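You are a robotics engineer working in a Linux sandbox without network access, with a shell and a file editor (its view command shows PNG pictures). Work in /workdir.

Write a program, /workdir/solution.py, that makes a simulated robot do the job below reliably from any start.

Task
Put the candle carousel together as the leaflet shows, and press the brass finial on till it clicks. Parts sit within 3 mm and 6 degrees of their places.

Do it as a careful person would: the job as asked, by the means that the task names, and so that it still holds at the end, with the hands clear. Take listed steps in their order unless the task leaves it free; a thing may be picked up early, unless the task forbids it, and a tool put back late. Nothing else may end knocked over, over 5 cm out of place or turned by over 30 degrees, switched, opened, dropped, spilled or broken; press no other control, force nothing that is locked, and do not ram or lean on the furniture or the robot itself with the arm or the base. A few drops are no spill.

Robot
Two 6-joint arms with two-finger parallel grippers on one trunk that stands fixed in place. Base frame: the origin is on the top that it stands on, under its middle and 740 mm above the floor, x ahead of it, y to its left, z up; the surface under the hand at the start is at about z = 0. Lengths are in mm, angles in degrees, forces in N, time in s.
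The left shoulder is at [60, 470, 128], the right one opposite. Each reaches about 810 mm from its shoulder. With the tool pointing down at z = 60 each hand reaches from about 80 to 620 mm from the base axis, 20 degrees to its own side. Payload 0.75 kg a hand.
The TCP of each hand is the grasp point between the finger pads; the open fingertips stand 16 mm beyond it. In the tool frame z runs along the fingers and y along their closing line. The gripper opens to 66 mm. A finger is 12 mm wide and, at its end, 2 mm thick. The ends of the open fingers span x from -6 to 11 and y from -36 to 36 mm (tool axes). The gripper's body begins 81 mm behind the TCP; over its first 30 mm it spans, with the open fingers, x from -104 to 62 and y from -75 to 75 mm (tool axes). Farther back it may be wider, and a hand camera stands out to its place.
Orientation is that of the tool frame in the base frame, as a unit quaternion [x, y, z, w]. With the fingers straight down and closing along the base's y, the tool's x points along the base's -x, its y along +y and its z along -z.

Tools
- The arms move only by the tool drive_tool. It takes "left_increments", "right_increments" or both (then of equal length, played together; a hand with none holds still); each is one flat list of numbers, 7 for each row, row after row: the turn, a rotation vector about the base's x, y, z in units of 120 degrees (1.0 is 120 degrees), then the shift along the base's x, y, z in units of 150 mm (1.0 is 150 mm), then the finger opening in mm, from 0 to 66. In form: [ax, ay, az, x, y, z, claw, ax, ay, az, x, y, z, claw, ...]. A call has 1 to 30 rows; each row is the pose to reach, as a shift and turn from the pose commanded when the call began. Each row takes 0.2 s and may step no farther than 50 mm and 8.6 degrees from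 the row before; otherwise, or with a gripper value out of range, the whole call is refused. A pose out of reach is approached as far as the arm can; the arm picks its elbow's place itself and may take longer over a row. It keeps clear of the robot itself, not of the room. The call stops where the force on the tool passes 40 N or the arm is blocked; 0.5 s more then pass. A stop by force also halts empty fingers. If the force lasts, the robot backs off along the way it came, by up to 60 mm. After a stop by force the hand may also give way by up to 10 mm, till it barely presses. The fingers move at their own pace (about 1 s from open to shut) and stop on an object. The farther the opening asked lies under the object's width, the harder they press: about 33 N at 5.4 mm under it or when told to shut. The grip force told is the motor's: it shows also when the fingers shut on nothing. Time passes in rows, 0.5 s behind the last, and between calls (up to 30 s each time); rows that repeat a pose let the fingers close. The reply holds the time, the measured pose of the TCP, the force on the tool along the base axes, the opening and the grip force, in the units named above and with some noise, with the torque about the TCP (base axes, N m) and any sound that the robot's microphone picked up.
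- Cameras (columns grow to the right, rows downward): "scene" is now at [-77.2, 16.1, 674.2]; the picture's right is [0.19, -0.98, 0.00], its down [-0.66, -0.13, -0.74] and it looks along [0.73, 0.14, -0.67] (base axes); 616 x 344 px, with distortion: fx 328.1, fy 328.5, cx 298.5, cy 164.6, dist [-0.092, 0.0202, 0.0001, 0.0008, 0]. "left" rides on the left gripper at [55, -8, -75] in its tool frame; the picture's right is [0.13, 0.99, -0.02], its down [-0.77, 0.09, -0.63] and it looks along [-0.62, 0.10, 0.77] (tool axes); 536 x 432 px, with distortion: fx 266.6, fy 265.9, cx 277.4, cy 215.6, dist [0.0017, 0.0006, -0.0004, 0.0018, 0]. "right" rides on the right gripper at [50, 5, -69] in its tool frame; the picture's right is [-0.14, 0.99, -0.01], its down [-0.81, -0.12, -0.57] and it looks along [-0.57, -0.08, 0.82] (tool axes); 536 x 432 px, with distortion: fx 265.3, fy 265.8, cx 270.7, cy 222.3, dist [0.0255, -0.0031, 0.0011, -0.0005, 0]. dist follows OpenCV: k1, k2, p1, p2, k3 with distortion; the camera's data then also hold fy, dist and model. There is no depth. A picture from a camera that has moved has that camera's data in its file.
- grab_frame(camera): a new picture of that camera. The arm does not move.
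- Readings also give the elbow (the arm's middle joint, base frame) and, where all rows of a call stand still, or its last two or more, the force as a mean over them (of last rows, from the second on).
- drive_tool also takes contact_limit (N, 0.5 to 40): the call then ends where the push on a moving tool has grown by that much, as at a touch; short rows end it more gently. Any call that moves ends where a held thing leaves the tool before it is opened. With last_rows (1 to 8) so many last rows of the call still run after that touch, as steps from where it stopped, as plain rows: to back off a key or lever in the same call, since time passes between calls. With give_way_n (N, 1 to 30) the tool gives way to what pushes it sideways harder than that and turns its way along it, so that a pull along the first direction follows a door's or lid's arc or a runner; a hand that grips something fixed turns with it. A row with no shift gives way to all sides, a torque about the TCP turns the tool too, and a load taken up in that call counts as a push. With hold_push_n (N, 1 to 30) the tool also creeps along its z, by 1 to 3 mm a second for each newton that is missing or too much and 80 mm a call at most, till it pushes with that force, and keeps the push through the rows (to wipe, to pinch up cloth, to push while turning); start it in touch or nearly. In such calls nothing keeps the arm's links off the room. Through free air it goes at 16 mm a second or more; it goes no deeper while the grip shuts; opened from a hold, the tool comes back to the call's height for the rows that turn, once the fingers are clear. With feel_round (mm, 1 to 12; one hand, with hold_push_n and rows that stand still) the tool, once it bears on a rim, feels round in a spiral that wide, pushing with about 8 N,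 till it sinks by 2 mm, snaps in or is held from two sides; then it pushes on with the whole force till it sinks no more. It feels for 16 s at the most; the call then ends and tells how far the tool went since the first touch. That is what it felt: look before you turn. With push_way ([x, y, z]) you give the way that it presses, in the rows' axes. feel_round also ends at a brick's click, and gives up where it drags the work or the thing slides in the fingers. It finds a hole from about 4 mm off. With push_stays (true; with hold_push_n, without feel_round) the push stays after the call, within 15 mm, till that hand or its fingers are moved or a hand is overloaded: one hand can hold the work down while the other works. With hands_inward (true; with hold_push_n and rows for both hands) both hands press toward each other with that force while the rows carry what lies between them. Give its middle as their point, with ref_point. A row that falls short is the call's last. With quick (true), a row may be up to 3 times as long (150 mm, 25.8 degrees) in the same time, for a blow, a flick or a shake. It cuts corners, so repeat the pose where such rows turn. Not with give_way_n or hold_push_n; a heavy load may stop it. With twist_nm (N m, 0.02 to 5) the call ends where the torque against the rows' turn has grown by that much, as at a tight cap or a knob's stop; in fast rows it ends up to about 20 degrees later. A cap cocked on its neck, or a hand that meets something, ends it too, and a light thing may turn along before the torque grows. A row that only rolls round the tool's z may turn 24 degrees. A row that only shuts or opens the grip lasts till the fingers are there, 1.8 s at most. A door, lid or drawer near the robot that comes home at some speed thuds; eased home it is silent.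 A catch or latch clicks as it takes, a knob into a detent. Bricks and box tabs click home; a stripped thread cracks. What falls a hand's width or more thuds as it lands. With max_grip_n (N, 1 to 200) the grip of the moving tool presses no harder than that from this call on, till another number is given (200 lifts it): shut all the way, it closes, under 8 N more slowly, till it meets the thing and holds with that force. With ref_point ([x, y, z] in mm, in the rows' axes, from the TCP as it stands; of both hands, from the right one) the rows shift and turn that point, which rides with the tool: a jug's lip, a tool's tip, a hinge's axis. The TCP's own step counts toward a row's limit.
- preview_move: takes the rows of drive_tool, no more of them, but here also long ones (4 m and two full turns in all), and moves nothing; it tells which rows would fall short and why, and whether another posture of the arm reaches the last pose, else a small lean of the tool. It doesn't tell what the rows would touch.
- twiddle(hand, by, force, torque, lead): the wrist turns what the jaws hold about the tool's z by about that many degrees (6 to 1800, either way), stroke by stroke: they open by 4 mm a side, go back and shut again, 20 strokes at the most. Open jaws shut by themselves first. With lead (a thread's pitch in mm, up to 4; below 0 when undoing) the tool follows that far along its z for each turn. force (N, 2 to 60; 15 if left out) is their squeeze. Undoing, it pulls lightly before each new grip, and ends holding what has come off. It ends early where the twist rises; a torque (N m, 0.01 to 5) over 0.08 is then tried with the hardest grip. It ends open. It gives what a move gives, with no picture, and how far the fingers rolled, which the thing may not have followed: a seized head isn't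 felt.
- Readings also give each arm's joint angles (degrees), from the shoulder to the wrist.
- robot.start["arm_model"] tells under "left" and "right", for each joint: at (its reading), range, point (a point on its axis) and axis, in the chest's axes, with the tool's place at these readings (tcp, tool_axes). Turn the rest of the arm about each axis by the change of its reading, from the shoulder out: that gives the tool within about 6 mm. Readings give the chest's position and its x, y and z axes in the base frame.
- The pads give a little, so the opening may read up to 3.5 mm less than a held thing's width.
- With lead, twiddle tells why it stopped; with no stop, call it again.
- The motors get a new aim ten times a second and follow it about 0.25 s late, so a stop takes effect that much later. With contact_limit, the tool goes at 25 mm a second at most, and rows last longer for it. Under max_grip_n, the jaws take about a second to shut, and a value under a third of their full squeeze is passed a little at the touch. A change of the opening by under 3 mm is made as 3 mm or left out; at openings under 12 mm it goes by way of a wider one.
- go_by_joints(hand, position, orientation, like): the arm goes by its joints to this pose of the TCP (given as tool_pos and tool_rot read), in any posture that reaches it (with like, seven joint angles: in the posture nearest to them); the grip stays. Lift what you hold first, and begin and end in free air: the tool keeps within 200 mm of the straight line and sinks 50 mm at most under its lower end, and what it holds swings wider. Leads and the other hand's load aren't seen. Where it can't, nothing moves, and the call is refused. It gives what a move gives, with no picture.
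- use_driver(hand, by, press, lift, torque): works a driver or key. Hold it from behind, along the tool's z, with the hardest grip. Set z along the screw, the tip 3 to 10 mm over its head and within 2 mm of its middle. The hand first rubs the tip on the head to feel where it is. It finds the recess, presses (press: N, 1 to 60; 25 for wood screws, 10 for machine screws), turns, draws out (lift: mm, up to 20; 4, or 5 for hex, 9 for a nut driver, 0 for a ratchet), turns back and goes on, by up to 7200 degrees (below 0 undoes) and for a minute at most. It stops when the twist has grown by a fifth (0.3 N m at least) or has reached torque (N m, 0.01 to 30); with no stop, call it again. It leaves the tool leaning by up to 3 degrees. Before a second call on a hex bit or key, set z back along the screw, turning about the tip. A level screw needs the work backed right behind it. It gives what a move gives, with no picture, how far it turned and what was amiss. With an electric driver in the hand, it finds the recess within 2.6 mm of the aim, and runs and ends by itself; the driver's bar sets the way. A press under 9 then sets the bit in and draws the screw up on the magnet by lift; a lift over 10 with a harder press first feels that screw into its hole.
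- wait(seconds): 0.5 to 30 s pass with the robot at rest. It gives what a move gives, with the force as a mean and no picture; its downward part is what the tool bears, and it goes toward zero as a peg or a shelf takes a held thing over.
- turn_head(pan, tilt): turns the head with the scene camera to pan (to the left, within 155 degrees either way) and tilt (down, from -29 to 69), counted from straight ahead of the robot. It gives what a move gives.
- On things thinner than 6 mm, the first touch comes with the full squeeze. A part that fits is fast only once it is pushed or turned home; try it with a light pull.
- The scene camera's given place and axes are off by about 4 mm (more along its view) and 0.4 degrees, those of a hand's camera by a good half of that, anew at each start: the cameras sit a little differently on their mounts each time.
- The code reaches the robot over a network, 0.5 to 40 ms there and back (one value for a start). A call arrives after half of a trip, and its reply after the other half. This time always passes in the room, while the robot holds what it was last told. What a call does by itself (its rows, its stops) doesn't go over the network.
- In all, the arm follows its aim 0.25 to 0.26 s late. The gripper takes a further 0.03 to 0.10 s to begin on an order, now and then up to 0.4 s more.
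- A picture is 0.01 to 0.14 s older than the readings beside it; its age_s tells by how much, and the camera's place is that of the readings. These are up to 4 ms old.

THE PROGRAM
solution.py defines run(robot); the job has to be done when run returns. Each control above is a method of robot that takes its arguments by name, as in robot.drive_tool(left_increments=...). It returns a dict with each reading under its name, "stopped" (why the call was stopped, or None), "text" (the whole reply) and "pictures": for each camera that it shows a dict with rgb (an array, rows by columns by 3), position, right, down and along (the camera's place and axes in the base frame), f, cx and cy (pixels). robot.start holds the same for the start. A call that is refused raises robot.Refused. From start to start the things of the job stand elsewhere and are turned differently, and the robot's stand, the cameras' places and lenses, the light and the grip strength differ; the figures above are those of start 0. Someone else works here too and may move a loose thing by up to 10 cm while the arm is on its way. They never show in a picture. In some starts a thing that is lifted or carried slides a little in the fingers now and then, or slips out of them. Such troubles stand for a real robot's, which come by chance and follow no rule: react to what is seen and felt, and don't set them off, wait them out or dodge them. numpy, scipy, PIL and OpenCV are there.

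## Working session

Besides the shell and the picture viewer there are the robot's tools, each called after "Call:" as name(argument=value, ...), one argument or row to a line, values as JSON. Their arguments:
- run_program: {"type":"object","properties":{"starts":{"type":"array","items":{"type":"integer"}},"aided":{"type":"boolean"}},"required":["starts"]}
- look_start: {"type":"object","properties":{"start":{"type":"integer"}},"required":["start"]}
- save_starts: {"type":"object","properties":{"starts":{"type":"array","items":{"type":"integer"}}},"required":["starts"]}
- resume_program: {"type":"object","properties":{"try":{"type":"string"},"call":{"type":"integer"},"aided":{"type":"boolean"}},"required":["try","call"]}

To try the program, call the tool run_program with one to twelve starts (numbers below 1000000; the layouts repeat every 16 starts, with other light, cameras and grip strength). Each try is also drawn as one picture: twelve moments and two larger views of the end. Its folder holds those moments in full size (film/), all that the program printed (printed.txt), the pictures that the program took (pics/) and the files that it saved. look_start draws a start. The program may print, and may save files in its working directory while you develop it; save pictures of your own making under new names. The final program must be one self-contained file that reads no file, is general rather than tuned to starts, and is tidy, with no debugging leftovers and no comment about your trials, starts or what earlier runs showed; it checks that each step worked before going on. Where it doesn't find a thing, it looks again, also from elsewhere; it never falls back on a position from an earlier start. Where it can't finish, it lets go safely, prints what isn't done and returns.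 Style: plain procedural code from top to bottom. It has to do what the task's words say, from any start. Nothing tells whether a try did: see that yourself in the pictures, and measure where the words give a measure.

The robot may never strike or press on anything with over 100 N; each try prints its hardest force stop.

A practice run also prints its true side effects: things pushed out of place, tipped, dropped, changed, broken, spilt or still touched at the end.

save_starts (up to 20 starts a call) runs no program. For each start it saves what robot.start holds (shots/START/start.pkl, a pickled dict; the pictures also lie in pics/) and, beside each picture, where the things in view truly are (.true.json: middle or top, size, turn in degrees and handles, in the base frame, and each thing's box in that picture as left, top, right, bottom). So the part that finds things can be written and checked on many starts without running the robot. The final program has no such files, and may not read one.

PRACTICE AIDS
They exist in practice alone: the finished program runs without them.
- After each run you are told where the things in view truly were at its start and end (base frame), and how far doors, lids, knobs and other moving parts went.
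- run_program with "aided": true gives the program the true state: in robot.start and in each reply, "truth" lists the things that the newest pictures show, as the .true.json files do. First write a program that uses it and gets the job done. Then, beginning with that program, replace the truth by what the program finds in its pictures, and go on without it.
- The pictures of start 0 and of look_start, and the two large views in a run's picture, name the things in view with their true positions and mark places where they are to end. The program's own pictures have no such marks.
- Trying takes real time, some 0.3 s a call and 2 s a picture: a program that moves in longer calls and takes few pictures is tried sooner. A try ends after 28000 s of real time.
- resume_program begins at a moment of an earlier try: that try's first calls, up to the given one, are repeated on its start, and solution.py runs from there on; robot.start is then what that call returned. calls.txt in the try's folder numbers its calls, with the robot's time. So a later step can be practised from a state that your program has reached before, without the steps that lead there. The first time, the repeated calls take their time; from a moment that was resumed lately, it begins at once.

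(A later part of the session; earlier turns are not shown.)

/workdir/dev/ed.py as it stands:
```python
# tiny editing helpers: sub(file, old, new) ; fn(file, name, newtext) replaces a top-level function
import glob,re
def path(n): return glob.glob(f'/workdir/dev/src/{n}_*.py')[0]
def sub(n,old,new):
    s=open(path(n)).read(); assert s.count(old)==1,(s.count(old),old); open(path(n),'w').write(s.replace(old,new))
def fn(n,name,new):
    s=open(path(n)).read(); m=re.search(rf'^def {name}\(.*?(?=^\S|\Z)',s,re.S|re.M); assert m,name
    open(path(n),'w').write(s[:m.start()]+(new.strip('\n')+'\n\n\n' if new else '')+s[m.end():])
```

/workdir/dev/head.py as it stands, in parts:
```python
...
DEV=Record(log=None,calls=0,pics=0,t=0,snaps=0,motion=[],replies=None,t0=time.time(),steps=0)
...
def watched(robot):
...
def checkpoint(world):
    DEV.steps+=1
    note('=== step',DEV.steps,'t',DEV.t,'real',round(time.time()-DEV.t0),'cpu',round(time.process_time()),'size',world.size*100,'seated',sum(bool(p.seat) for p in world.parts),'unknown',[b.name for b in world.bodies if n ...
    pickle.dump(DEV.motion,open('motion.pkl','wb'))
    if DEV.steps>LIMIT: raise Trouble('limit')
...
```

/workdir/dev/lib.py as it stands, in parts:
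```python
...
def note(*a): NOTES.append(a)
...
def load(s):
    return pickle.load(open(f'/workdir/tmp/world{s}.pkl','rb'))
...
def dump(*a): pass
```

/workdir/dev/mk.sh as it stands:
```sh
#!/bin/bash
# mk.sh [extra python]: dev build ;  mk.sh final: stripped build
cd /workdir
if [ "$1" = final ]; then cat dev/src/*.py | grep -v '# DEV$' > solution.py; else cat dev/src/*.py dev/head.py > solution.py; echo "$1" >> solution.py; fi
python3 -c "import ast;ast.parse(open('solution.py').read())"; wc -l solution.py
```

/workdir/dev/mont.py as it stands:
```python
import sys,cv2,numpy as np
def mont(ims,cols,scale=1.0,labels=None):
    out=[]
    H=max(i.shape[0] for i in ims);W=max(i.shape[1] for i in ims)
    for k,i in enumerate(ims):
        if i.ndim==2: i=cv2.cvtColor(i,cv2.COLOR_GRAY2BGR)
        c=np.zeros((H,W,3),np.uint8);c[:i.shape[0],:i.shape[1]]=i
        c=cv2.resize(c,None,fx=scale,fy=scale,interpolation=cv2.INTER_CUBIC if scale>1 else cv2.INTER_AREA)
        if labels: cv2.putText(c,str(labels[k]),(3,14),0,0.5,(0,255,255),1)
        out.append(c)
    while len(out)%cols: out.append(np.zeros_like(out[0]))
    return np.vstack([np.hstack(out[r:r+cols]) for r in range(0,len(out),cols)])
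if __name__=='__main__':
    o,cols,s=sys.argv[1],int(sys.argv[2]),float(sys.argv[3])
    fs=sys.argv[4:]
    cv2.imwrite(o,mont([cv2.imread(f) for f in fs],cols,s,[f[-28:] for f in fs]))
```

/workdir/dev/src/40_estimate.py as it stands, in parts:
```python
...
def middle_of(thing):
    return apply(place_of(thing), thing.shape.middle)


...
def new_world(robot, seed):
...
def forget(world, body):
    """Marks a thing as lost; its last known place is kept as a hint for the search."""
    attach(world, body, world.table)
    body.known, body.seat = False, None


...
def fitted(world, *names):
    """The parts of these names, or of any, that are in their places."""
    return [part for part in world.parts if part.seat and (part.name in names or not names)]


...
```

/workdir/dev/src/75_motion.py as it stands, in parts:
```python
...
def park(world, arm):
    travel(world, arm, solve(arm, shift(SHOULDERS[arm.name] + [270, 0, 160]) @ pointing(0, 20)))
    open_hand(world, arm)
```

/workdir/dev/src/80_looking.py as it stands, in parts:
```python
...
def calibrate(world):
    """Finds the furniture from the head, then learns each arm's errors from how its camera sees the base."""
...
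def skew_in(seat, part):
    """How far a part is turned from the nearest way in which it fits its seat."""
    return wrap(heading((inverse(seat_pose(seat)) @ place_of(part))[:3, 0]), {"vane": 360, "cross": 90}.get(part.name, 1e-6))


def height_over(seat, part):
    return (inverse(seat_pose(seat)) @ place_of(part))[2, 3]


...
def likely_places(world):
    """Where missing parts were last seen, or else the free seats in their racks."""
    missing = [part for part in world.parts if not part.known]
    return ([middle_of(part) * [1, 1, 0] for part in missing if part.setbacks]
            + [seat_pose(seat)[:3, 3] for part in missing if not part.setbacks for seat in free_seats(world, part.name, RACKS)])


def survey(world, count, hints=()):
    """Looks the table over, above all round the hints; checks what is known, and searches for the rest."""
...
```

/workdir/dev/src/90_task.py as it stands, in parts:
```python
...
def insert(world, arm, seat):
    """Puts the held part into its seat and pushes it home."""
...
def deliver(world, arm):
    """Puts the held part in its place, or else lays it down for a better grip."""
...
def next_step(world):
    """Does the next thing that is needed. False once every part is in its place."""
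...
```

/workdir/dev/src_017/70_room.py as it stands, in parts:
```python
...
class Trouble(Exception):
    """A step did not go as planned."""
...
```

```bash
cd /workdir && cat dev/src/85_*.py
```

```text
# ---------------------------------------------------------------- planning how to take a part and where to put it

# For each part: its width between the pads, the turns that leave it alike, and the spots (x, z) to take it by, the best first.
ROUND = range(0, 360, 10)
HOLDS = {"spindle": (9.6, (0, 180), ((0, 70), (0, 100))), "toadstool": (27.8, ROUND, ((0, 38.6),)),
         "tree": (26, ROUND, ((0, 22), (0, 37))), "pillar": (17.6, ROUND, ((0, 64.5), (0, 113))),
         "candle": (14.1, ROUND, ((0, 42), (0, 56))), "cross": (22, (0, 90, 180, 270), ((30, 5), (46, 5))),
         "hub": (53, ROUND, ((0, 10),)), "vane": (11.4, (0,), ((14, 6.5), (28, 6.5), (42, 6.5))),
         "finial": (21.4, ROUND, ((0, 25.6),))}
FLAT_SIDES = {"vane": [1, 2], "cross": [1]}  # their own axes along which the parts that aren't round get clamped
PAD = np.array([3, 0, 8.5])  # the spot between the fingers that holds a part, in the tool's frame


def width_of(world, name):
    return HOLDS[name][0] * world.size


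def spots_of(world, name):
    return np.insert(HOLDS[name][2], 1, 0, 1) * world.size


def room_in_hand(world, name, tools):
    """How far a part stays from all of the hand but the pads, for tool poses in the part's frame."""
    hand = hand_balls(width_of(world, name))
    hand = carried(tools, hand[hand[:, 2] < -20])
    return (cKDTree(world.shapes[name].skin).query(hand[..., :3], distance_upper_bound=50)[0] - hand[..., 3]).min(1)


def grips(world, name):
    """The proper ways to hold a part: the tool's poses in the part's frame, and what speaks against each."""
    spots = spots_of(world, name)
    courses = range(0, 180, 15) if name == "spindle" else (0,) if HOLDS[name][1] is ROUND else (0, 180)
    spot, course, tilt, roll = np.array(list(product(range(len(spots)), courses, range(0, 130, 6), (0, 180)))).T
    tools = shift(spots[spot]) @ pointing(course, tilt, roll) @ shift(-PAD)
    free = room_in_hand(world, name, tools)
    costs = 0.5 * spot + 0.6 * (roll > 0) + (np.maximum(0, tilt - 40) / 25) ** 2 + np.exp(-free / 2)
    return Record(tools=tools[free > 0.5], costs=costs[free > 0.5])


def stations(room, arm, tools, opening, lift):
    """How awkward it is to stand at each of the tool poses and to rise from there, and the postures for it."""
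    low, high = (np.stack([joints_for(arm, shift(Z * z) @ tools, bend) for bend in (1, -1)]) for z in (0, lift))
    ease = np.minimum(leeway(low), leeway(high))
    costs = 4 * np.exp(-ease / 3) + (low[..., 3] / 130) ** 2 + (abs(high - low).max(-1) / 30) ** 2
    costs = np.where(ease > 1, costs, np.inf)
    low, high = (np.where((costs[0] <= costs[1])[..., None], *joints) for joints in (low, high))
    costs = costs.min(0)
    for joints in (low, high):
        valid = np.isfinite(costs)
        bulk = arm_balls(arm, joints[valid], hand_balls(min(66, opening)))
        free = gaps(room, bulk, 14)
        crowding = (bulk[..., 3] / 8 * (np.exp(-free / 4) - np.exp(-14 / 4))).sum(1)
        costs[valid] += np.where(free.min(1) > 0, crowding, np.inf)
    return costs, low


def best_stations(world, room, arm, name, pose, tools, lift):
    """For each grip, the best of the part's like turns to stand at: its cost, the part's pose and the posture."""
    poses = pose @ turn(Z, HOLDS[name][1])
    costs, joints = stations(room, arm, poses[:, None] @ tools, width_of(world, name) + 12, lift)
    best = costs.argmin(0), np.arange(len(tools))
    return Record(costs=costs[best], poses=poses[best[0]], joints=joints[best])


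def free_seats(world, name, table):
    """The seats in which, as far as is known, nothing stands."""
    taken = np.array([-1000 * Z] + [place_of(part)[:3, 3] for part in world.parts
                                    if (part.seat if table is HOMES else part.known and part.parent.name != "hand")])
    free = [seat for seat in seats(world, name, table) if norm(taken - seat_pose(seat)[:3, 3], axis=1).min() > 4]
    if name == "spindle":  # its two holes are to lie side by side before the arm that brings the figures
        for seat in free:
            seat.pose = seat.pose @ turn(Z, 90 + heading(apply(inverse(seat_pose(seat)), SHOULDERS["left"])))
    return free


def gate_over(room, arm, joints, seat, bulk):
    """The way from the open to just above a seat, if there is one."""
    hover = joints_for(arm, shift(Z * (seat.depth + 12)) @ tool_at(arm, joints), bend_of(joints))
    gate = way_out(room, arm, hover, bulk)
    return gate if gate.tightest > 1 and gate.free > 12 else None


def proper_picks(world, arm, parts):
    """Picks whose grip also serves in a free seat."""
    name = parts[0].name
    held, homes, room = grips(world, name), free_seats(world, name, HOMES), surroundings(world)
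    goals = [best_stations(world, room, arm, name, seat_pose(seat), held.tools, seat.depth + 12) for seat in homes]
    for part in parts:
        pick = best_stations(world, surroundings(world, [part]), arm, name, place_of(part), held.tools, 25)
        whim = part.setbacks * 2 * world.random.uniform(0.5, 1.5, len(held.tools))
        for seat, goal in zip(homes, goals):
            costs = pick.costs + held.costs + goal.costs + whim
            for i in np.argsort(costs)[:4]:
                yield Record(cost=costs[i], part=part, arm=arm, joints=pick.joints[i], seat=seat, goal=goal.joints[i],
                             grip=inverse(place_of(part)) @ pick.poses[i] @ held.tools[i])


def rough_picks(world, arm, parts):
    """Picks that serve only to lay a part down in a better way; the fingers may close on it askew."""
    random, count = world.random, 80000
    for part in parts:
        poses, spots = place_of(part) @ turn(Z, random.choice(HOLDS[part.name][1], count)), spots_of(world, part.name)
        spots = spots[0] + np.outer(random.uniform(-0.3, 1, count), spots[-1] - spots[0])
        course, tilt, roll, rise = random.uniform((-90, 0, -110, 0), (90, 75, 110, 3), (count, 4)).T
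        tools = (shift((poses @ shift(spots))[:, :3, 3] + np.outer(rise, Z))
                 @ pointing(course + heading(middle_of(part) - SHOULDERS[arm.name]), tilt, roll) @ shift(-PAD))
        closing = abs(inverse(poses) @ tools)[:, :3, 1]
        skews = np.arcsin(closing[:, 0 if part.name in FLAT_SIDES else 2]) / DEG
        if part.name in FLAT_SIDES:
            skews = np.hypot(0.8 * skews, 0.6 * np.arccos(closing[:, FLAT_SIDES[part.name]].max(1)) / DEG)
        usable = np.nonzero((skews < 55) & (leeway(joints_for(arm, tools, 1)) > 1))[0]
        usable = usable[np.argsort(skews[usable] * random.random(len(usable)))[:2500]]
        costs, joints = stations(surroundings(world, [part]), arm, tools[usable], width_of(world, part.name) + 18, 20)
        costs += (skews[usable] / 13) ** 2 + part.setbacks * 2 * random.uniform(0.5, 1.5, len(costs))
        for i in np.argsort(costs)[:60]:
            yield Record(cost=costs[i], part=part, arm=arm, joints=joints[i], seat=None,
                         grip=inverse(place_of(part)) @ tools[usable[i]])


def plan_pick(world, name):
    """Chooses a part, an arm, a grip, how wide to open the fingers and the way in. Parts that can hardly be reached go first."""
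    def options(picks, parts):
        return sorted((pick for arm in world.arms for pick in picks(world, arm, parts) if np.isfinite(pick.cost)),
                      key=lambda pick: pick.cost)

    def first_open(picks):
        for pick in picks:
            loaded = np.vstack([hand_balls(width_of(world, name)), carried(inverse(pick.grip), part_balls(pick.part))])
            if pick.seat and not gate_over(surroundings(world, [pick.part]), pick.arm, pick.goal, pick.seat, loaded + [0, 0, 0, 1]):
                continue
            for spare, needed in ((26, 2.3), (18, 1), (12, 1), (26, 0), (18, 0), (12, 0)):
                pick.opening = min(66, width_of(world, name) + spare)
                hand = hand_balls(pick.opening)
                pick.gate = way_out(room, pick.arm, pick.joints, hand)
                if min(pick.gate.tightest, *clearance(room, pick.arm, pick.joints[None], hand)) > needed and pick.gate.free > 12:
                    return pick

    room, parts = surroundings(world), loose(world, name)
    proper = options(proper_picks, parts)
    remote = [part for part in parts if not any(pick.part is part for pick in proper)
              and min(norm(middle_of(part) - shoulder) for shoulder in SHOULDERS.values()) > 660]
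    if pick := first_open(options(rough_picks, remote) + proper) or first_open(options(rough_picks, parts)):
        return pick
    raise Trouble(f"no grip reaches the {name}")


def resting_places(world, arm):
    """Free spots on the table, as seats without depth. Where the grip lets the part only lean there, it is left to tip over."""
    part, random, count = arm.load, world.random, 40000
    leans = np.maximum(0, random.uniform(-40, 130, count))
    poses = (shift(random.uniform((250, -560, 0), (680, 560, 0), (count, 3))) @ turn(Z, random.uniform(0, 360, count))
             @ turn(X, leans) @ turn(Z, random.uniform(0, 360, count)) @ RESTS[part.name][0]
             @ turn(Z, random.choice(HOLDS[part.name][1], count)))
    poses[:, 2, 3] = -(poses[:, 2, :3] @ part.shape.corners.T).min(1)
    tools = place_of(world.table) @ poses @ inverse(part.pose)
    usable = (leeway(joints_for(arm, tools, 1)) > 4) & ((apply(tools, GRIPPER[:, :3])[..., 2] - GRIPPER[:, 3]).min(1) > 0)
    poses, leans = poses[usable], leans[usable]
    points = apply(poses, some(part.shape.skin, 20))
    free = surroundings(world).coarse.query(apply(place_of(world.table), points), distance_upper_bound=60)[0].min(1)
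    usable = np.nonzero(np.minimum(free, room_on_table(world, points).min(1) - 40) > 25 + leans / 4)[0]
    return [Record(carrier=world.table, pose=poses[i], depth=0, lean=leans[i]) for i in usable[np.argsort(leans[usable])[:400]]]


def plan_place(world, arm):
    """Chooses where the held part goes: home if the grip allows it, else to a place from which another grip does."""
    part, room, homes = arm.load, surroundings(world), free_seats(world, arm.load.name, HOMES)

    def reachable(places):
        for seat in places:
            goal = best_stations(world, room, arm, part.name, seat_pose(seat), inverse(part.pose)[None], seat.depth + 12)
            seat.cost, seat.joints, seat.pose = goal.costs[0], goal.joints[0], inverse(place_of(seat.carrier)) @ goal.poses[0]
        return [seat for seat in places if np.isfinite(seat.cost)]

    def first_open(options):
        for seat in sorted(options, key=lambda seat: seat.cost):
            seat.gate = gate_over(room, arm, seat.joints, seat, bulk_of(arm))
            if seat.gate:
                return seat

    if part.misses < 3 and (seat := first_open(reachable(homes))):
        return seat
    held = grips(world, part.name)
    finals = [held.costs + np.min([best_stations(world, room, other, part.name, seat_pose(seat), held.tools, seat.depth + 12).costs
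                                   for seat in homes], 0, initial=30) for other in world.arms]
    options = sorted(reachable(resting_places(world, arm)), key=lambda seat: seat.cost + seat.lean / 2)[:120]
    for seat in options:
        regrips = [best_stations(world, room, other, part.name, seat_pose(seat), held.tools[best], 25).costs + costs[best]
                   for other, costs in zip(world.arms, finals) for best in [np.argsort(costs)[:12]]]
        seat.cost += seat.lean / 2 + np.min(regrips, initial=60)
    if seat := first_open(options):
        return seat
    raise Trouble(f"there is no place for the {part.name}")


def plan_sweep(world, teams, opening, riders, motion):
    """Chooses a team of arms, each with one of its tool poses, to lead the riders through most of a motion of the first."""
    room, fixed, hand = surroundings(world), surroundings(world, riders), hand_balls(opening)

    def best_way(arm, tools, sweep):
        costs, joints = stations(room, arm, tools, opening, 20)
        valid = np.isfinite(costs)
        costs[valid] += stations(fixed, arm, sweep[-1] @ tools[valid], opening, 20)[0]
        for i in np.argsort(costs)[:np.isfinite(costs).sum()]:
            path = joints_for(arm, sweep @ tools[i], bend_of(joints[i]))
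            if leeway(path).min() > 1 and abs(np.diff(path, axis=0)).max() < 14:
                gate = way_out(room, arm, joints[i], hand)
                if min(gate.tightest, clearance(fixed, arm, path, hand).min()) > 1:
                    return Record(cost=costs[i], arm=arm, tool=tools[i], path=path, gate=gate)

    pivot, eased, plans = shift(place_of(riders[0])[:3, 3]), np.sin(np.linspace(0, 90, 29) * DEG) ** 2, []
    for share, team in product((1, 0.8, 0.65, 0.5, 0.35, 0.2), teams):
        sweep = pivot @ twist(np.outer(share * eased, motion)) @ inverse(pivot)
        ways = [best_way(arm, tools, sweep) for arm, tools in team]
        if all(ways):
            plans.append(Record(cost=sum(way.cost + 3 / share for way in ways), ways=ways, sweep=sweep, opening=opening,
                                body=riders[0]))
    if not plans:
        raise Trouble(f"the arms cannot move the {riders[0].name}")
    return min(plans, key=lambda plan: plan.cost)


def plan_base_move(world, way, degrees):
    """Both hands take opposite cups, candles or pillars from outside, so that the pads face along the rim."""
    base, teams = world.bodies[0], []
    course, tilt = np.array(list(product(range(160, 201, 5), range(18, 67, 4)))).T

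    def tools_at(post, filling, bare, filled):
        heights = filled if any(norm(part.seat.pose[:3, 3] - post) < 1 for part in fitted(world, filling)) else bare
        spots = [shift(post + Z * height * world.size) @ pointing(course + heading(post), tilt) @ shift(depth * Z - PAD)
                 for height, depth in heights]
        return place_of(base) @ np.reshape(spots, (-1, 4, 4))

    for filling, bare, filled in (("candle", [(9.5, 0), (11, 0)], [(28, 7), (38, 7)]), ("pillar", [], [(30, 7), (64, 7)])):
        posts = [seat.pose[:3, 3] for seat in seats(world, filling, HOMES)]
        teams += [[(arm, tools_at(posts[k - 2 * i], filling, bare, filled)) for i, arm in enumerate(world.arms)] for k in range(4)]
    return plan_sweep(world, teams, 34, [base, *fitted(world)], np.r_[way, 0, 0, np.clip(degrees + 4 * np.sign(degrees), -70, 70) * DEG])


def plan_hub_turn(world, degrees):
    """One hand goes astride a vane with open fingers; some of its way is lost in the play."""
    held, vanes = grips(world, "vane").tools, fitted(world, "vane")
    spots = shift(apply(held, PAD))
    tools = np.vstack([place_of(vane) @ (spots @ shift(Z * 2) @ turn(Z, skew) @ inverse(spots) @ held)[spots[:, 0, 3] < 35]
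                       for vane in vanes for skew in (0, -15, 15, -30, 30)])
    return plan_sweep(world, [[(arm, tools)] for arm in world.arms], 26, fitted(world, "hub") + vanes,
                      np.r_[0, 0, 0, 0, 0, (degrees + 10 * np.sign(degrees)) * DEG])


def way_to_better_place(world):
    """The free straight way that brings the base nearest to both arms, and how far it is from them before and after."""
    base = world.bodies[0]
    centre, room = place_of(base)[:3, 3], surroundings(world, [base, *fitted(world)])
    ways = np.array(list(product(range(-200, 41, 5), range(-120, 121, 5), [0.0])))
    free = room.fine.query(centre + 5 * Z + np.linspace(0 * ways, ways, 8))[0]
    ways = ways[free.min(0) >= min(base.shape.corners[:, 0].max() + 18, free[0, 0])]
    before, after = (np.max([norm((spots - shoulder)[..., :2], axis=-1) for shoulder in SHOULDERS.values()], 0)
                     for spots in (centre, centre + ways))
    best = (np.maximum(after, 590) + 0.1 * norm(ways, axis=1)).argmin()
    return ways[best], before, after[best]


def turn_toward(world, arm, name, within):
    """The least turn of the carousel that brings a free seat so near to the side which the arm reaches best."""
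    centre = place_of(world.bodies[0])[:3, 3]
    turns = [wrap(heading(SHOULDERS[arm.name] + 60 * X - centre) - heading(seat_pose(seat)[:3, 3] - place_of(seat.carrier)[:3, 3]))
             for seat in free_seats(world, name, HOMES)]
    least = min(turns, key=abs)
    return least - np.clip(least, -within, within)


def plan_preparation(world, name):
    """The move of the base or of the hub, if any, that is needed to bring a seat for that part within easy reach."""
    _, arm = min(((norm(middle_of(part) - SHOULDERS[arm.name]), arm) for part in loose(world, name) for arm in world.arms),
                 key=lambda pair: pair[0])
    held, room, degrees = grips(world, name), surroundings(world), 0
    if name in ("toadstool", "tree", "pillar", "candle") and not any(
            (best_stations(world, room, arm, name, seat_pose(seat), held.tools, seat.depth + 12).costs + held.costs).min() < 4
            for seat in free_seats(world, name, HOMES)):
        degrees = turn_toward(world, arm, name, 90 if name == "pillar" else 40)
    way, before, after = way_to_better_place(world)
    if degrees or before > max(680, after + 25):
        return plan_base_move(world, way, degrees)
    if name == "vane" and fitted(world, "vane") and turn_toward(world, arm, name, 25):
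        return plan_hub_turn(world, turn_toward(world, arm, name, 0))
```

```bash
cd /workdir && cat dev/src/90_*.py dev/head.py dev/st.py dev/lib.py
```

```text
# ---------------------------------------------------------------- the steps of the job

def raised(pose, height):
    return shift(Z * height) @ pose


def make_way(world, arm, postures):
    """Parks the other arm if it is near any of the postures."""
    room, other = surroundings(world, world.bodies, floor=-500), partner(world, arm)
    room.company = [posture(other)]
    if clearance(room, arm, np.array(postures), FIST).min() < ROOMY:
        park(world, other)


def fetch(world, name):
    """Takes up a part of that name."""
    pick = plan_pick(world, name)
    arm, part, planned = pick.arm, pick.part, place_of(pick.part)
    note("PICK", name, arm.name, planned[:3, 3].round(), pick.cost, pick.joints.round(), "tilt", angle(pick.grip[:3, 2], -Z), apply(pick.grip, PAD), pick.opening, pick.gate.tightest, pick.gate.free)  # DEV
    tool, spot = planned @ pick.grip, apply(pick.grip, PAD)
    make_way(world, arm, [pick.gate.joints, pick.joints])
    open_hand(world, arm, pick.opening)
    travel(world, arm, pick.gate.joints)
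    part.setbacks += 1
    for doubt in (3, 1):
        loosen(world, part, doubt, doubt)
        if not track(world, part, [take_view(world, arm)]) and doubt > 1:
            snapshot(world, "lost", world.views[-1:], part)  # DEV
            forget(world, part)
            raise Trouble(f"the {name} is not where it was")
        snapshot(world, "pick", world.views[-1:], part)  # DEV
        if norm(apply(place_of(part), spot) - apply(planned, spot)) > 9 or angle(place_of(part)[:3, 2], planned[:3, 2]) > 12:
            return
        goal = shift(apply(place_of(part), spot) - apply(planned, spot)) @ tool
        if doubt > 1:
            glide(world, arm, shift(6 * unit(place_of(arm.hand)[:3, 3] - goal[:3, 3]) + 2 * Z) @ goal)
    glide(world, arm, goal, 4)
    line_up(world, arm, goal, PAD, 0.8)
    set_claw(world, arm, 0)
    note("gap", arm.gap, width_of(world, name))  # DEV
    if arm.gap < width_of(world, name) / 2:
        set_claw(world, arm, pick.opening)
        forget(world, part)
        raise Trouble(f"the fingers missed the {name}")
    attach(world, part, arm.hand)
    arm.load, arm.held_gap, part.seat, part.misses = part, arm.gap, None, 0
    glide(world, arm, raised(place_of(arm.hand), 22), 4, freely=False)
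    back_out(world, arm)


def release(world, arm, carrier):
    part, arm.load = arm.load, None
    attach(world, part, carrier)
    loosen(world, part, 1.5, 3)
    set_claw(world, arm, arm.gap + 14)
    back_out(world, arm)


def look_at_work(world, arm):
    """Measures the held part and the carousel with both hands' cameras."""
    views = [take_view(world, each) for each in world.arms]
    track_carousel(world, views)
    found = track_load(world, arm, views)
    snapshot(world, "work", views, arm.load)  # DEV
    if not found:
        raise Trouble(f"the {arm.load.name} is not seen in the hand")


def tool_for(arm, seat, height):
    """The tool's pose that holds the part so high over its seat."""
    return seat_pose(seat) @ shift(Z * height) @ inverse(arm.load.pose)


def enter(world, arm, seat, mouth):
    """Lines the part up just over the mouth of its seat, and dips it in by the shoulder alone, which keeps it on its line."""
    part = arm.load
    for offset in (0 * Z, 0 * Z, *spokes(3) * 0.4, 0 * Z, *spokes(4) * 0.8):
        if abs(height_over(seat, part) - mouth - 5) > 2:
            glide(world, arm, tool_for(arm, seat, mouth + 5), 4)
        look_at_work(world, arm)
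        joints = joints_for(arm, shift(offset) @ tool_for(arm, seat, mouth - 0.5), bend_of(posture(arm)))
        if not np.isfinite(joints).all():
            break
        upward = np.eye(6)[1] / levers(arm, joints, place_of(part)[:3, 3])[2, 1] / DEG
        line_up(world, arm, tool_at(arm, joints + 4.5 * upward), part.pose[:3, 3], 0.3)
        for depth in (4, 6, 10) if part.name == "candle" else (4, 5.5):
            follow(world, arm, posture(arm) - np.outer((0.5, 1), upward * (height_over(seat, part) - mouth + depth)), freely=False)
            note("enter", offset, (inverse(seat_pose(seat)) @ place_of(part))[:3, 3] - Z * mouth, "F", world.reply[arm.name + "_contact_force"])  # DEV
            if height_over(seat, part) < mouth - 3:
                look_at_work(world, arm)
                note("entered", (inverse(seat_pose(seat)) @ place_of(part))[:3, 3] - Z * mouth, angle(seat_pose(seat)[:3, 2], place_of(part)[:3, 2]))  # DEV
                if height_over(seat, part) < mouth - 2:
                    return
                break
        glide(world, arm, raised(place_of(arm.hand), 6), 3, freely=False)
    raise Trouble(f"the {part.name} did not go into its seat")


def sink(world, arm, seat, height):
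    """Slides the part down its seat's axis to that height."""
    tool = place_of(arm.hand)
    glide(world, arm, shift(seat_pose(seat)[:3, 2] * (height - height_over(seat, arm.load))) @ tool, 4, freely=False)


def insert(world, arm, seat):
    """Puts the held part into its seat and pushes it home."""
    part = arm.load
    hover = joints_for(arm, tool_for(arm, seat, seat.depth + 5), bend_of(seat.joints))
    points = apply(seat_pose(seat) @ shift(Z * (seat.depth + 5)), np.vstack([some(part.shape.skin, 30), spokes(30) * 9]))
    watch(world, arm, [seat.gate.joints, seat.joints, hover], points, 170)
    track_carousel(world, [take_view(world, partner(world, arm))])
    travel(world, arm, seat.gate.joints)
    look_at_work(world, arm)
    glide(world, arm, tool_for(arm, seat, seat.depth + 12))
    enter(world, arm, seat, seat.depth)
    if part.name == "cross":
        enter(world, arm, seat, 12 * world.size)
    sink(world, arm, seat, -1.5)
    for force in (8, 14, 20, 26, 32) if part.name == "finial" else (3, 6, 10, 13, 16):
        look_at_work(world, arm)
        note("sunk", (inverse(seat_pose(seat)) @ place_of(part))[:3, 3], "F", world.reply[arm.name + "_contact_force"])  # DEV
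        if world.clicked if part.name == "finial" else height_over(seat, part) < 1:
            break
        press(world, arm, place_of(part)[:3, 3], -force * Z)
    follow(world, arm, posture(arm), freely=False)


def deliver(world, arm):
    """Puts the held part in its place, or else lays it down for a better grip."""
    part = arm.load
    track_load(world, arm, [take_view(world, arm)])
    snapshot(world, "held", world.views[-1:], part)  # DEV
    seat = plan_place(world, arm)
    note("PLACE", part.name, seat.carrier.name, seat_pose(seat)[:3, 3].round(), seat.cost, seat.joints.round(), seat.gate.tightest, seat.gate.free)  # DEV
    part.misses += 1
    world.clicked = False
    if seat.depth:
        insert(world, arm, seat)
    else:
        make_way(world, arm, [seat.gate.joints, seat.joints])
        travel(world, arm, seat.gate.joints)
        glide(world, arm, tool_for(arm, seat, 12))
        sink(world, arm, seat, 0.5)
    release(world, arm, seat.carrier)
    views = [take_view(world, each) for each in (world.arms if seat.depth else [arm])]
    if seat.depth:
        track_carousel(world, views)
    found = track(world, part, views, 0.25)
    snapshot(world, "placed", views, part)  # DEV
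    if not found:
        forget(world, part)
        raise Trouble(f"the {part.name} is not where it was put")
    if seat.depth:
        settle(world, part, views)
    note("PLACED", part.name, bool(part.seat))  # DEV


def lead(world, plan):
    """Slides or turns the base, or turns the hub, as planned."""
    body, planned = plan.body, place_of(plan.body)
    note("TURN", body.name, heading(plan.sweep[-1][:3, 0]), (plan.sweep[-1] @ planned - planned)[:2, 3].round(), plan.cost, [(way.arm.name, way.path[0].round(), way.path[-1].round()) for way in plan.ways])  # DEV
    first = plan.ways[0]
    if body.name == "hub":
        watch(world, first.arm, [first.gate.joints, *first.path[::4]], apply(planned, spokes(24) * 80 + Z * 30), 220)
    else:
        make_way(world, first.arm, [first.gate.joints])
    for way in plan.ways:
        open_hand(world, way.arm, plan.opening)
        travel(world, way.arm, way.gate.joints)
    track_carousel(world, [take_view(world, arm) for arm in world.arms])
    moved = place_of(body) @ inverse(planned)
    if any(norm((moved @ way.tool - way.tool)[:3, 3]) > 7 for way in plan.ways):
        return
    for way in plan.ways:
        glide(world, way.arm, moved @ way.tool, 6)
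        line_up(world, way.arm, moved @ way.tool, PAD, 1)
    if body.name == "base":
        for arm in world.arms:
            set_claw(world, arm, 0)
        note("gap", [arm.gap for arm in world.arms])  # DEV
    try:
        if min(arm.gap for arm in world.arms) < 8:
            raise Trouble("the fingers missed a cup")
        play(world, [(way.arm, aim_for(way.arm, way.path + posture(way.arm) - way.path[0], np.sign(np.gradient(way.path, axis=0))))
                     for way in plan.ways])
        note("swept", [(posture(way.arm) - way.path[-1], world.reply[way.arm.name + "_contact_force"], way.arm.gap) for way in plan.ways])  # DEV
        body.pose = inverse(place_of(body.parent)) @ plan.sweep[-1] @ place_of(body)
    finally:
        for way in plan.ways:
            set_claw(world, way.arm, plan.opening)
    loosen(world, world.bodies[0], (3, 3, 0), (0, 0, 3))
    track_carousel(world, [take_view(world, arm) for arm in (*world.arms, None)])
    snapshot(world, "turned", world.views[-3:], body)  # DEV
    note("led", untwist(inverse(plan.sweep[-1] @ planned) @ place_of(body)) / errors(1, 1))  # DEV
    for way in plan.ways:
        back_out(world, way.arm)


def next_step(world):
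    """Does the next thing that is needed. False once every part is in its place."""
    for arm in world.arms:
        if arm.load:
            deliver(world, arm)
            return True
    name = next((part.name for part in world.parts if not part.seat), None)
    if name is None:
        return False
    if not loose(world, name):
        raise Trouble(f"the {name} was not found")
    if plan := plan_preparation(world, name):
        lead(world, plan)
    else:
        fetch(world, name)
    return True


def recover(world):
    """Gets the hands into the open and looks everything over, from more and more places while something is missing."""
    for arm in (*world.arms, world.arms[0]):
        with suppress(Trouble):
            park(world, arm)
    for count in (4, 6, 6):
        survey(world, count, [middle_of(world.bodies[0]), *likely_places(world)])
        if all(body.known for body in world.bodies):
            break


def run(robot):
    robot = watched(robot)  # DEV
    for attempt in range(4):
        world = new_world(robot, attempt)
        try:
            calibrate(world)
            survey(world, 15)
            break
        except Trouble as trouble:
            print(trouble)
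    troubles, shaken = 0, not all(body.known for body in world.bodies)
    for _ in range(120):
        try:
            checkpoint(world)  # DEV
            if shaken:
                shaken = False
                recover(world)
            if not next_step(world):
                break
        except (Trouble, robot.Refused) as trouble:
            note("TROUBLE", trouble)  # DEV
            dump(world, "trouble")  # DEV
            troubles, shaken = troubles + 1, True
            if troubles > 6:
                break
    with suppress(Trouble):  # DEV
        recover(world)  # DEV
    note("END", [(p.name, height_over(p.seat, p).round(1), skew_in(p.seat, p).round(1)) for p in fitted(world)])  # DEV
    dump(world, "end")  # DEV
    print("not fitted:", [part.name for part in world.parts if not part.seat])




# ---- dev aids
import pickle,time,sys
np.set_printoptions(precision=2,suppress=True,linewidth=250)
DEV=Record(log=None,calls=0,pics=0,t=0,snaps=0,motion=[],replies=None,t0=time.time(),steps=0)
def note(*a):
    if DEV.log is None: DEV.log=open('log.txt','w')
    if a[0]=='motion': DEV.motion.append(a[1:]); return
    print(f'#{DEV.calls}',*[f'{x:.2f}' if isinstance(x,(float,np.floating)) else x for x in a],file=DEV.log,flush=True)
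def watched(robot):
    DEV.replies=open('replies.pkl','wb')
    def wrap_(name):
        def call(**kw):
            DEV.calls+=1
            try: r=getattr(robot,name)(**kw)
            except robot.Refused as e: pickle.dump((name,kw,str(e)),DEV.replies); raise
            DEV.t=r.get('t',DEV.t)
            ex=[l for l in r.get('text','').split('\n') if l and not l.startswith(('left_','right_','chest','head','t:')) and 'allow a turn' not in l]
            if ex and name!='grab_frame': note('  text',ex)
            slim=dict(r); slim['pictures']={k:{a:b for a,b in p.items() if a!='rgb'} for k,p in r.get('pictures',{}).items()}; name=='grab_frame' or slim.pop('truth',None)
            pickle.dump((name,kw,slim),DEV.replies); DEV.replies.flush(); return r
        return call
    return Record(start=robot.start,Refused=robot.Refused,**{n:wrap_(n) for n in('drive_tool','go_by_joints','grab_frame','wait','turn_head')})
def snapshot(world,tag,views,part=None):
    ims=[]
    for view in views:
        im=np.ascontiguousarray(view.picture['rgb'][...,::-1]); H,W=im.shape[:2]; mid=np.array([W/2,H/2]); k=.75; size=(400,320)
        if part is not None:
            Q=apply(inverse(place_of(view)),(middle_of(part)+place_of(part)[:3,3])/2); mid=project(view,Q); k=min(4,320/(2*(part.shape.radius*.8+20)*view.picture['f']/max(Q[2],30))); size=(320,320)
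        if view.arm is not None: k=-k
        A=np.array([[k,0,size[0]/2-k*mid[0]],[0,k,size[1]/2-k*mid[1]]]); im=cv2.warpAffine(im,A,size,flags=cv2.INTER_CUBIC)
        for t in [b for b in world.bodies if b.known and b.name!='leaflet' and (part is None or norm(middle_of(b)-middle_of(part))<b.shape.radius+part.shape.radius+10)]:
            for p in project(view,apply(inverse(place_of(view))@place_of(t),t.shape.point[showing(world,view,t,200)])):
                cv2.circle(im,tuple(((A@np.r_[p,1])*16).round().astype(int).tolist()),8,(0,255,0) if t is part or part is None and t.name not in FURNITURE else (255,120,0),-1,cv2.LINE_AA,4)
        cv2.putText(im,f'{DEV.calls} {tag}',(3,14),0,.5,(0,255,255),1); ims.append(im)
    if len(ims)>4: ims+=[ims[0]*0]*(-len(ims)%4); im=np.vstack([np.hstack(ims[i:i+4]) for i in range(0,len(ims),4)])
    else: im=np.hstack(ims)
    with open('snaps.pkl','ab') as f: pickle.dump((DEV.calls,tag,part and part.name,cv2.imencode('.jpg',im,[1,88])[1].tobytes()),f)
def dump(world,tag,views=()):
    r,world.robot=world.robot,None; keep=[(v.light,v.grain,v.colours) for v in world.views]; asp={n:f.aspects for n,f in world.shapes.items()}
    for v in world.views: v.light=v.grain=v.colours=None
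    pickle.dump((world,list(views)),open(f'world_{DEV.calls:04d}_{tag}.pkl','wb')); world.robot=r
    for v,k in zip(world.views,keep): v.light,v.grain,v.colours=k
def checkpoint(world):
    DEV.steps+=1
    note('=== step',DEV.steps,'t',DEV.t,'real',round(time.time()-DEV.t0),'cpu',round(time.process_time()),'size',world.size*100,'seated',sum(bool(p.seat) for p in world.parts),'unknown',[b.name for b in world.bodies if not b.known])
    pickle.dump(DEV.motion,open('motion.pkl','wb'))
    if DEV.steps>LIMIT: raise Trouble('limit')
LIMIT=999
# st.py RUN : one line per delivery
import sys,re,glob
for d in sorted(glob.glob(f'/workdir/runs/{sys.argv[1]}')):
    print('--',d.split('/')[-1]); cur=''
    for l in open(d+'/log.txt'):
        w=l.split(); 
        if len(w)<2: continue
        v=[[float(x) for x in m.replace(',',' ').split()] for m in re.findall(r'\[([-\d\. ,e]+)\]',l)]
        if w[1] in('PICK','TURN','TROUBLE') or w[1]=='PLACE' and '>' in cur:
            if cur: print(cur)
            cur=''
        if w[1]=='PICK': cur=f'{w[0]} {w[2]} {w[3][0]} t{float(w[w.index("tilt")+1]):.0f}'
        if w[1] in('TURN','TROUBLE'): cur=l.strip()[:70]
        if w[1]=='PLACE': cur+=f' >{w[3]}({v[0][0]:.0f},{v[0][1]:.0f})'
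        if w[1]=='line_up' and '>' in cur: cur+=f' L{w[2]}'
        if w[1]=='enter': cur+=f' e{v[1][2]:.1f}'
        if w[1]=='entered': cur+=f' E{v[0][2]:.1f}'
        if w[1]=='sunk': cur+=f' s{v[0][2]:.1f}'
        if w[1]=='PLACED': cur+=' OK' if w[3]=='True' else ' no'
    print(cur)
# dev: load the program's sources + helpers
import sys,glob,pickle,json,time,os,copy
os.environ.setdefault('OMP_NUM_THREADS','1'); os.environ.setdefault('OPENBLAS_NUM_THREADS','1')
sys.path.insert(0,'/workdir/dev')
for f in sorted(glob.glob('/workdir/dev/src/*.py')): exec(compile(open(f).read(),f,'exec'))
from mont import mont
np.set_printoptions(precision=2,suppress=True,linewidth=170); cv2.setNumThreads(1)
SC=np.array([0.9702, 1.0955, 1.0056, 1.0739, 1.0433, 1.0585, 1.0462, 1.0195, 0.9737, 1.0246, 0.9927, 1.0282, 1.0179, 0.9927, 1.023, 0.9702])*.9535
def survey_log(s): return pickle.load(open(glob.glob(f'/workdir/runs/00[78]_start{s}/log.pkl')[0],'rb'))
TN={'carousel base':'base','spindle turntable':'spindle','toadstool':'toadstool','little fir tree':'tree','turned pillar':'pillar','little candle':'candle','top cross':'cross','vane hub':'hub','carousel vane':'vane'}
def truth(s):
    out=[]
    for f in glob.glob(f'/workdir/shots/{s}/pics/*.true.json')+glob.glob(f'/workdir/shots/{s+16}/pics/*.true.json'):
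        for t in json.load(open(f))['things']:
            t['name']=TN.get(t['name'],t['name'])
            if not any(o['name']==t['name'] and norm(np.array(o['centre'])-t['centre'])<3 for o in out): out.append(t)
    return out
def draw(world,view,things=None,k=1.0,crop=None,size=300,dots=True):
    im=np.ascontiguousarray(view.picture['rgb'][...,::-1]); H,W=im.shape[:2]; mid=np.array([W/2,H/2]); out=(int(W*k),int(H*k))
    if crop is not None:
        Q=apply(inverse(place_of(view)),np.array(crop[0],float)); mid=project(view,Q); k=size/(2*crop[1]*view.picture['f']/max(Q[2],30)); out=(size,size)
    if view.arm is not None: k=-k
    A=np.array([[k,0,out[0]/2-k*mid[0]],[0,k,out[1]/2-k*mid[1]]]); im=cv2.warpAffine(im,A,out,flags=cv2.INTER_CUBIC)
    im=np.clip(im*(235/max(np.percentile(im,99),60)),0,255).astype(np.uint8)
    for t in (things or [b for b in world.bodies if b.known]) if dots else ():
        uv=project(view,apply(inverse(place_of(view))@place_of(t),t.shape.point[showing(world,view,t)]))
        for p in uv: cv2.circle(im,tuple(((A@np.r_[p,1])*16).round().astype(int).tolist()),10,(255,0,0) if t.name[-4:] in('tray','flet') else (0,255,0),-1,cv2.LINE_AA,4)
    return im
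def out(ims,cols,name='a',**kw): cv2.imwrite(f'/workdir/tmp/{name}.png',mont(ims,cols,**kw))
NOTES=[]
def note(*a): NOTES.append(a)
def fmt(a): return ' '.join(f'{x:.2f}' if isinstance(x,(float,np.floating)) else str(x) for x in a)
COL={GREEN:(60,160,60),ORANGE:(0,140,255),RED:(50,50,200),WALNUT:(50,60,90),WHITE:(235,235,235),BRASS:(30,170,200),WOOD:(120,170,210),GREY:(128,128,128)}
def load(s):
    return pickle.load(open(f'/workdir/tmp/world{s}.pkl','rb'))
def ortho(w,az=0,el=90,mid=(480,0,0),k=.6,size=(700,330),bulk=None,only=None):
    im=np.full((size[1],size[0],3),(200,170,150),np.uint8); R=(turn(Z,az)@turn(Y,el))[:3,:3]  # x=view dir
    P=[];C=[];Rr=[]
    for b in w.bodies:
        if b.known and (only is None or b.name in only):
            p=apply(place_of(b),b.shape.skin); c=np.array([COL[i] for i in b.shape.paint])*(0.75 if 'tray' in b.name else 1)*(0.8+0.2*np.sin(p[:,2:]/6)); P.append(p);C.append(c);Rr.append(np.full(len(p),6 if b.name=='leaflet' else 2.4 if 'tray' in b.name else 1.3))
    if bulk is not None: P.append(bulk[:,:3]);C.append(np.full((len(bulk),3),60)+np.random.default_rng(0).integers(0,50,(len(bulk),1)));Rr.append(bulk[:,3])
    P=(np.vstack(P)-mid)@R;C=np.vstack(C);Rr=np.hstack(Rr)
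    for i in np.argsort(-P[:,0]): cv2.circle(im,(int((size[0]/2-k*P[i,1])*16),int((size[1]/2-k*P[i,2])*16)),int(Rr[i]*k*16),C[i].tolist(),-1,cv2.LINE_AA,4)
    return im
def fresh(s):
    """planner test world from the old search results"""
    o=load(s); st=o.robot.start; w=new_world(Record(wait=lambda **k:st,grab_frame=lambda camera:st),0); w.robot=None; correct(w,np.r_[o.size-1,np.zeros(6*SLOTS)]); w.table.pose=o.table.pose; w.table_edges=o.table_edges
    for b,c in zip(*(sorted(x.bodies,key=lambda b:b.name) for x in (w,o))):
        b.pose,b.known=c.pose,c.known
        if b.name=='vane' and b.pose[2,2]<0: b.pose=b.pose@shift(Z*5.7)@turn(X,180)@shift(-Z*5.7)
    if s in(2,12): w.bodies[1].pose=w.bodies[1].pose@shift(X*65*w.size)
    for b in w.parts:
        if b.name in('pillar','candle') and b.pose[2,2]<.9: b.known=False
    for b in w.parts:
        if not b.known:
            b.pose=inverse(w.table.pose)@seat_pose(free_seats(w,b.name,RACKS)[0]) if b.name in RACKS else shift([560,520,9])@turn(Z,170)@turn(Y,87); b.known=True
    for a in w.arms: a.reading=np.array([0,-35,128,0,72,0.]); a.pose=frames(a,posture(a))[-1]
    return w
def undump(pattern):
    w,views=pickle.load(open(sorted(glob.glob(f'/workdir/runs/{pattern}*.pkl'))[0],'rb'))
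    for v in w.views: v.colours={}; developed(v)
    return w,views
def snapshot(*a): pass
def dump(*a): pass
```

```bash
cd /workdir && cat > tmp/e.py <<'EOF'
import sys; sys.path.insert(0,'/workdir/dev')
from ed import *
sub(85,'''        return pick
    raise Trouble(f"no grip reaches the {name}")''','''        return pick
    for part in parts:
        part.setbacks += 1
        forget(world, part)
    raise Trouble(f"no grip reaches the {name}")''')
fn(90,'recover','''
def clear_hands(world):
    for arm in (*world.arms, world.arms[0]):
        with suppress(Trouble, world.robot.Refused):
            park(world, arm)


def take_stock(world):
    """Looks everything over, from more and more places while something is missing."""
    clear_hands(world)
    for count in (4, 6, 6):
        survey(world, count, [middle_of(world.bodies[0]), *likely_places(world)])
        if all(body.known for body in world.bodies):
            break


def get_bearings(robot):
    """Finds the arms' errors and all the things; begins anew if the base is moved meanwhile."""
    for attempt in range(5):
        world = new_world(robot, attempt)
        try:
            calibrate(world)
            survey(world, 15)
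            return world
        except (Trouble, robot.Refused) as trouble:
            print(f"Starting over, as {trouble}.")
    clear_hands(world)


def assemble(world):
    """Works through the steps while they lead anywhere. Takes stock after every trouble and at the end."""
    unsure, most, troubles = not all(body.known for body in world.bodies), 0, 0
    for _ in range(200):
        try:
            checkpoint(world)  # DEV
            if unsure:
                take_stock(world)
                if all(part.seat for part in world.parts):
                    return
            unsure = not next_step(world)
        except (Trouble, world.robot.Refused) as trouble:
            print(f"Looking again, as {trouble}.")
            note("TROUBLE", trouble)  # DEV
            dump(world, "trouble")  # DEV
            unsure, troubles = True, troubles + 1
            if troubles > 8:
                return
        if len(fitted(world)) > most:
            most, troubles = len(fitted(world)), 0
''')
fn(90,'run','''
def run(robot):
    robot = watched(robot)  # DEV
    world = get_bearings(robot)
    if world is None:
        print("Nothing is done: the carousel's base was not found.")
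        return
    assemble(world)
    for arm in world.arms * 2:
        if arm.load:
            arm.load.misses = 3
            with suppress(Trouble, robot.Refused):
                deliver(world, arm)
    clear_hands(world)
    note("END", [(p.name, height_over(p.seat, p).round(1), skew_in(p.seat, p).round(1)) for p in fitted(world)])  # DEV
    dump(world, "end")  # DEV
    missing = [part.name for part in world.parts if not part.seat]
    print(f"Not fitted: {', '.join(missing)}." if missing else "The carousel is complete and the finial has clicked.")
''')
EOF
python3 tmp/e.py && bash dev/mk.sh ""
```

```text
2227 solution.py
```

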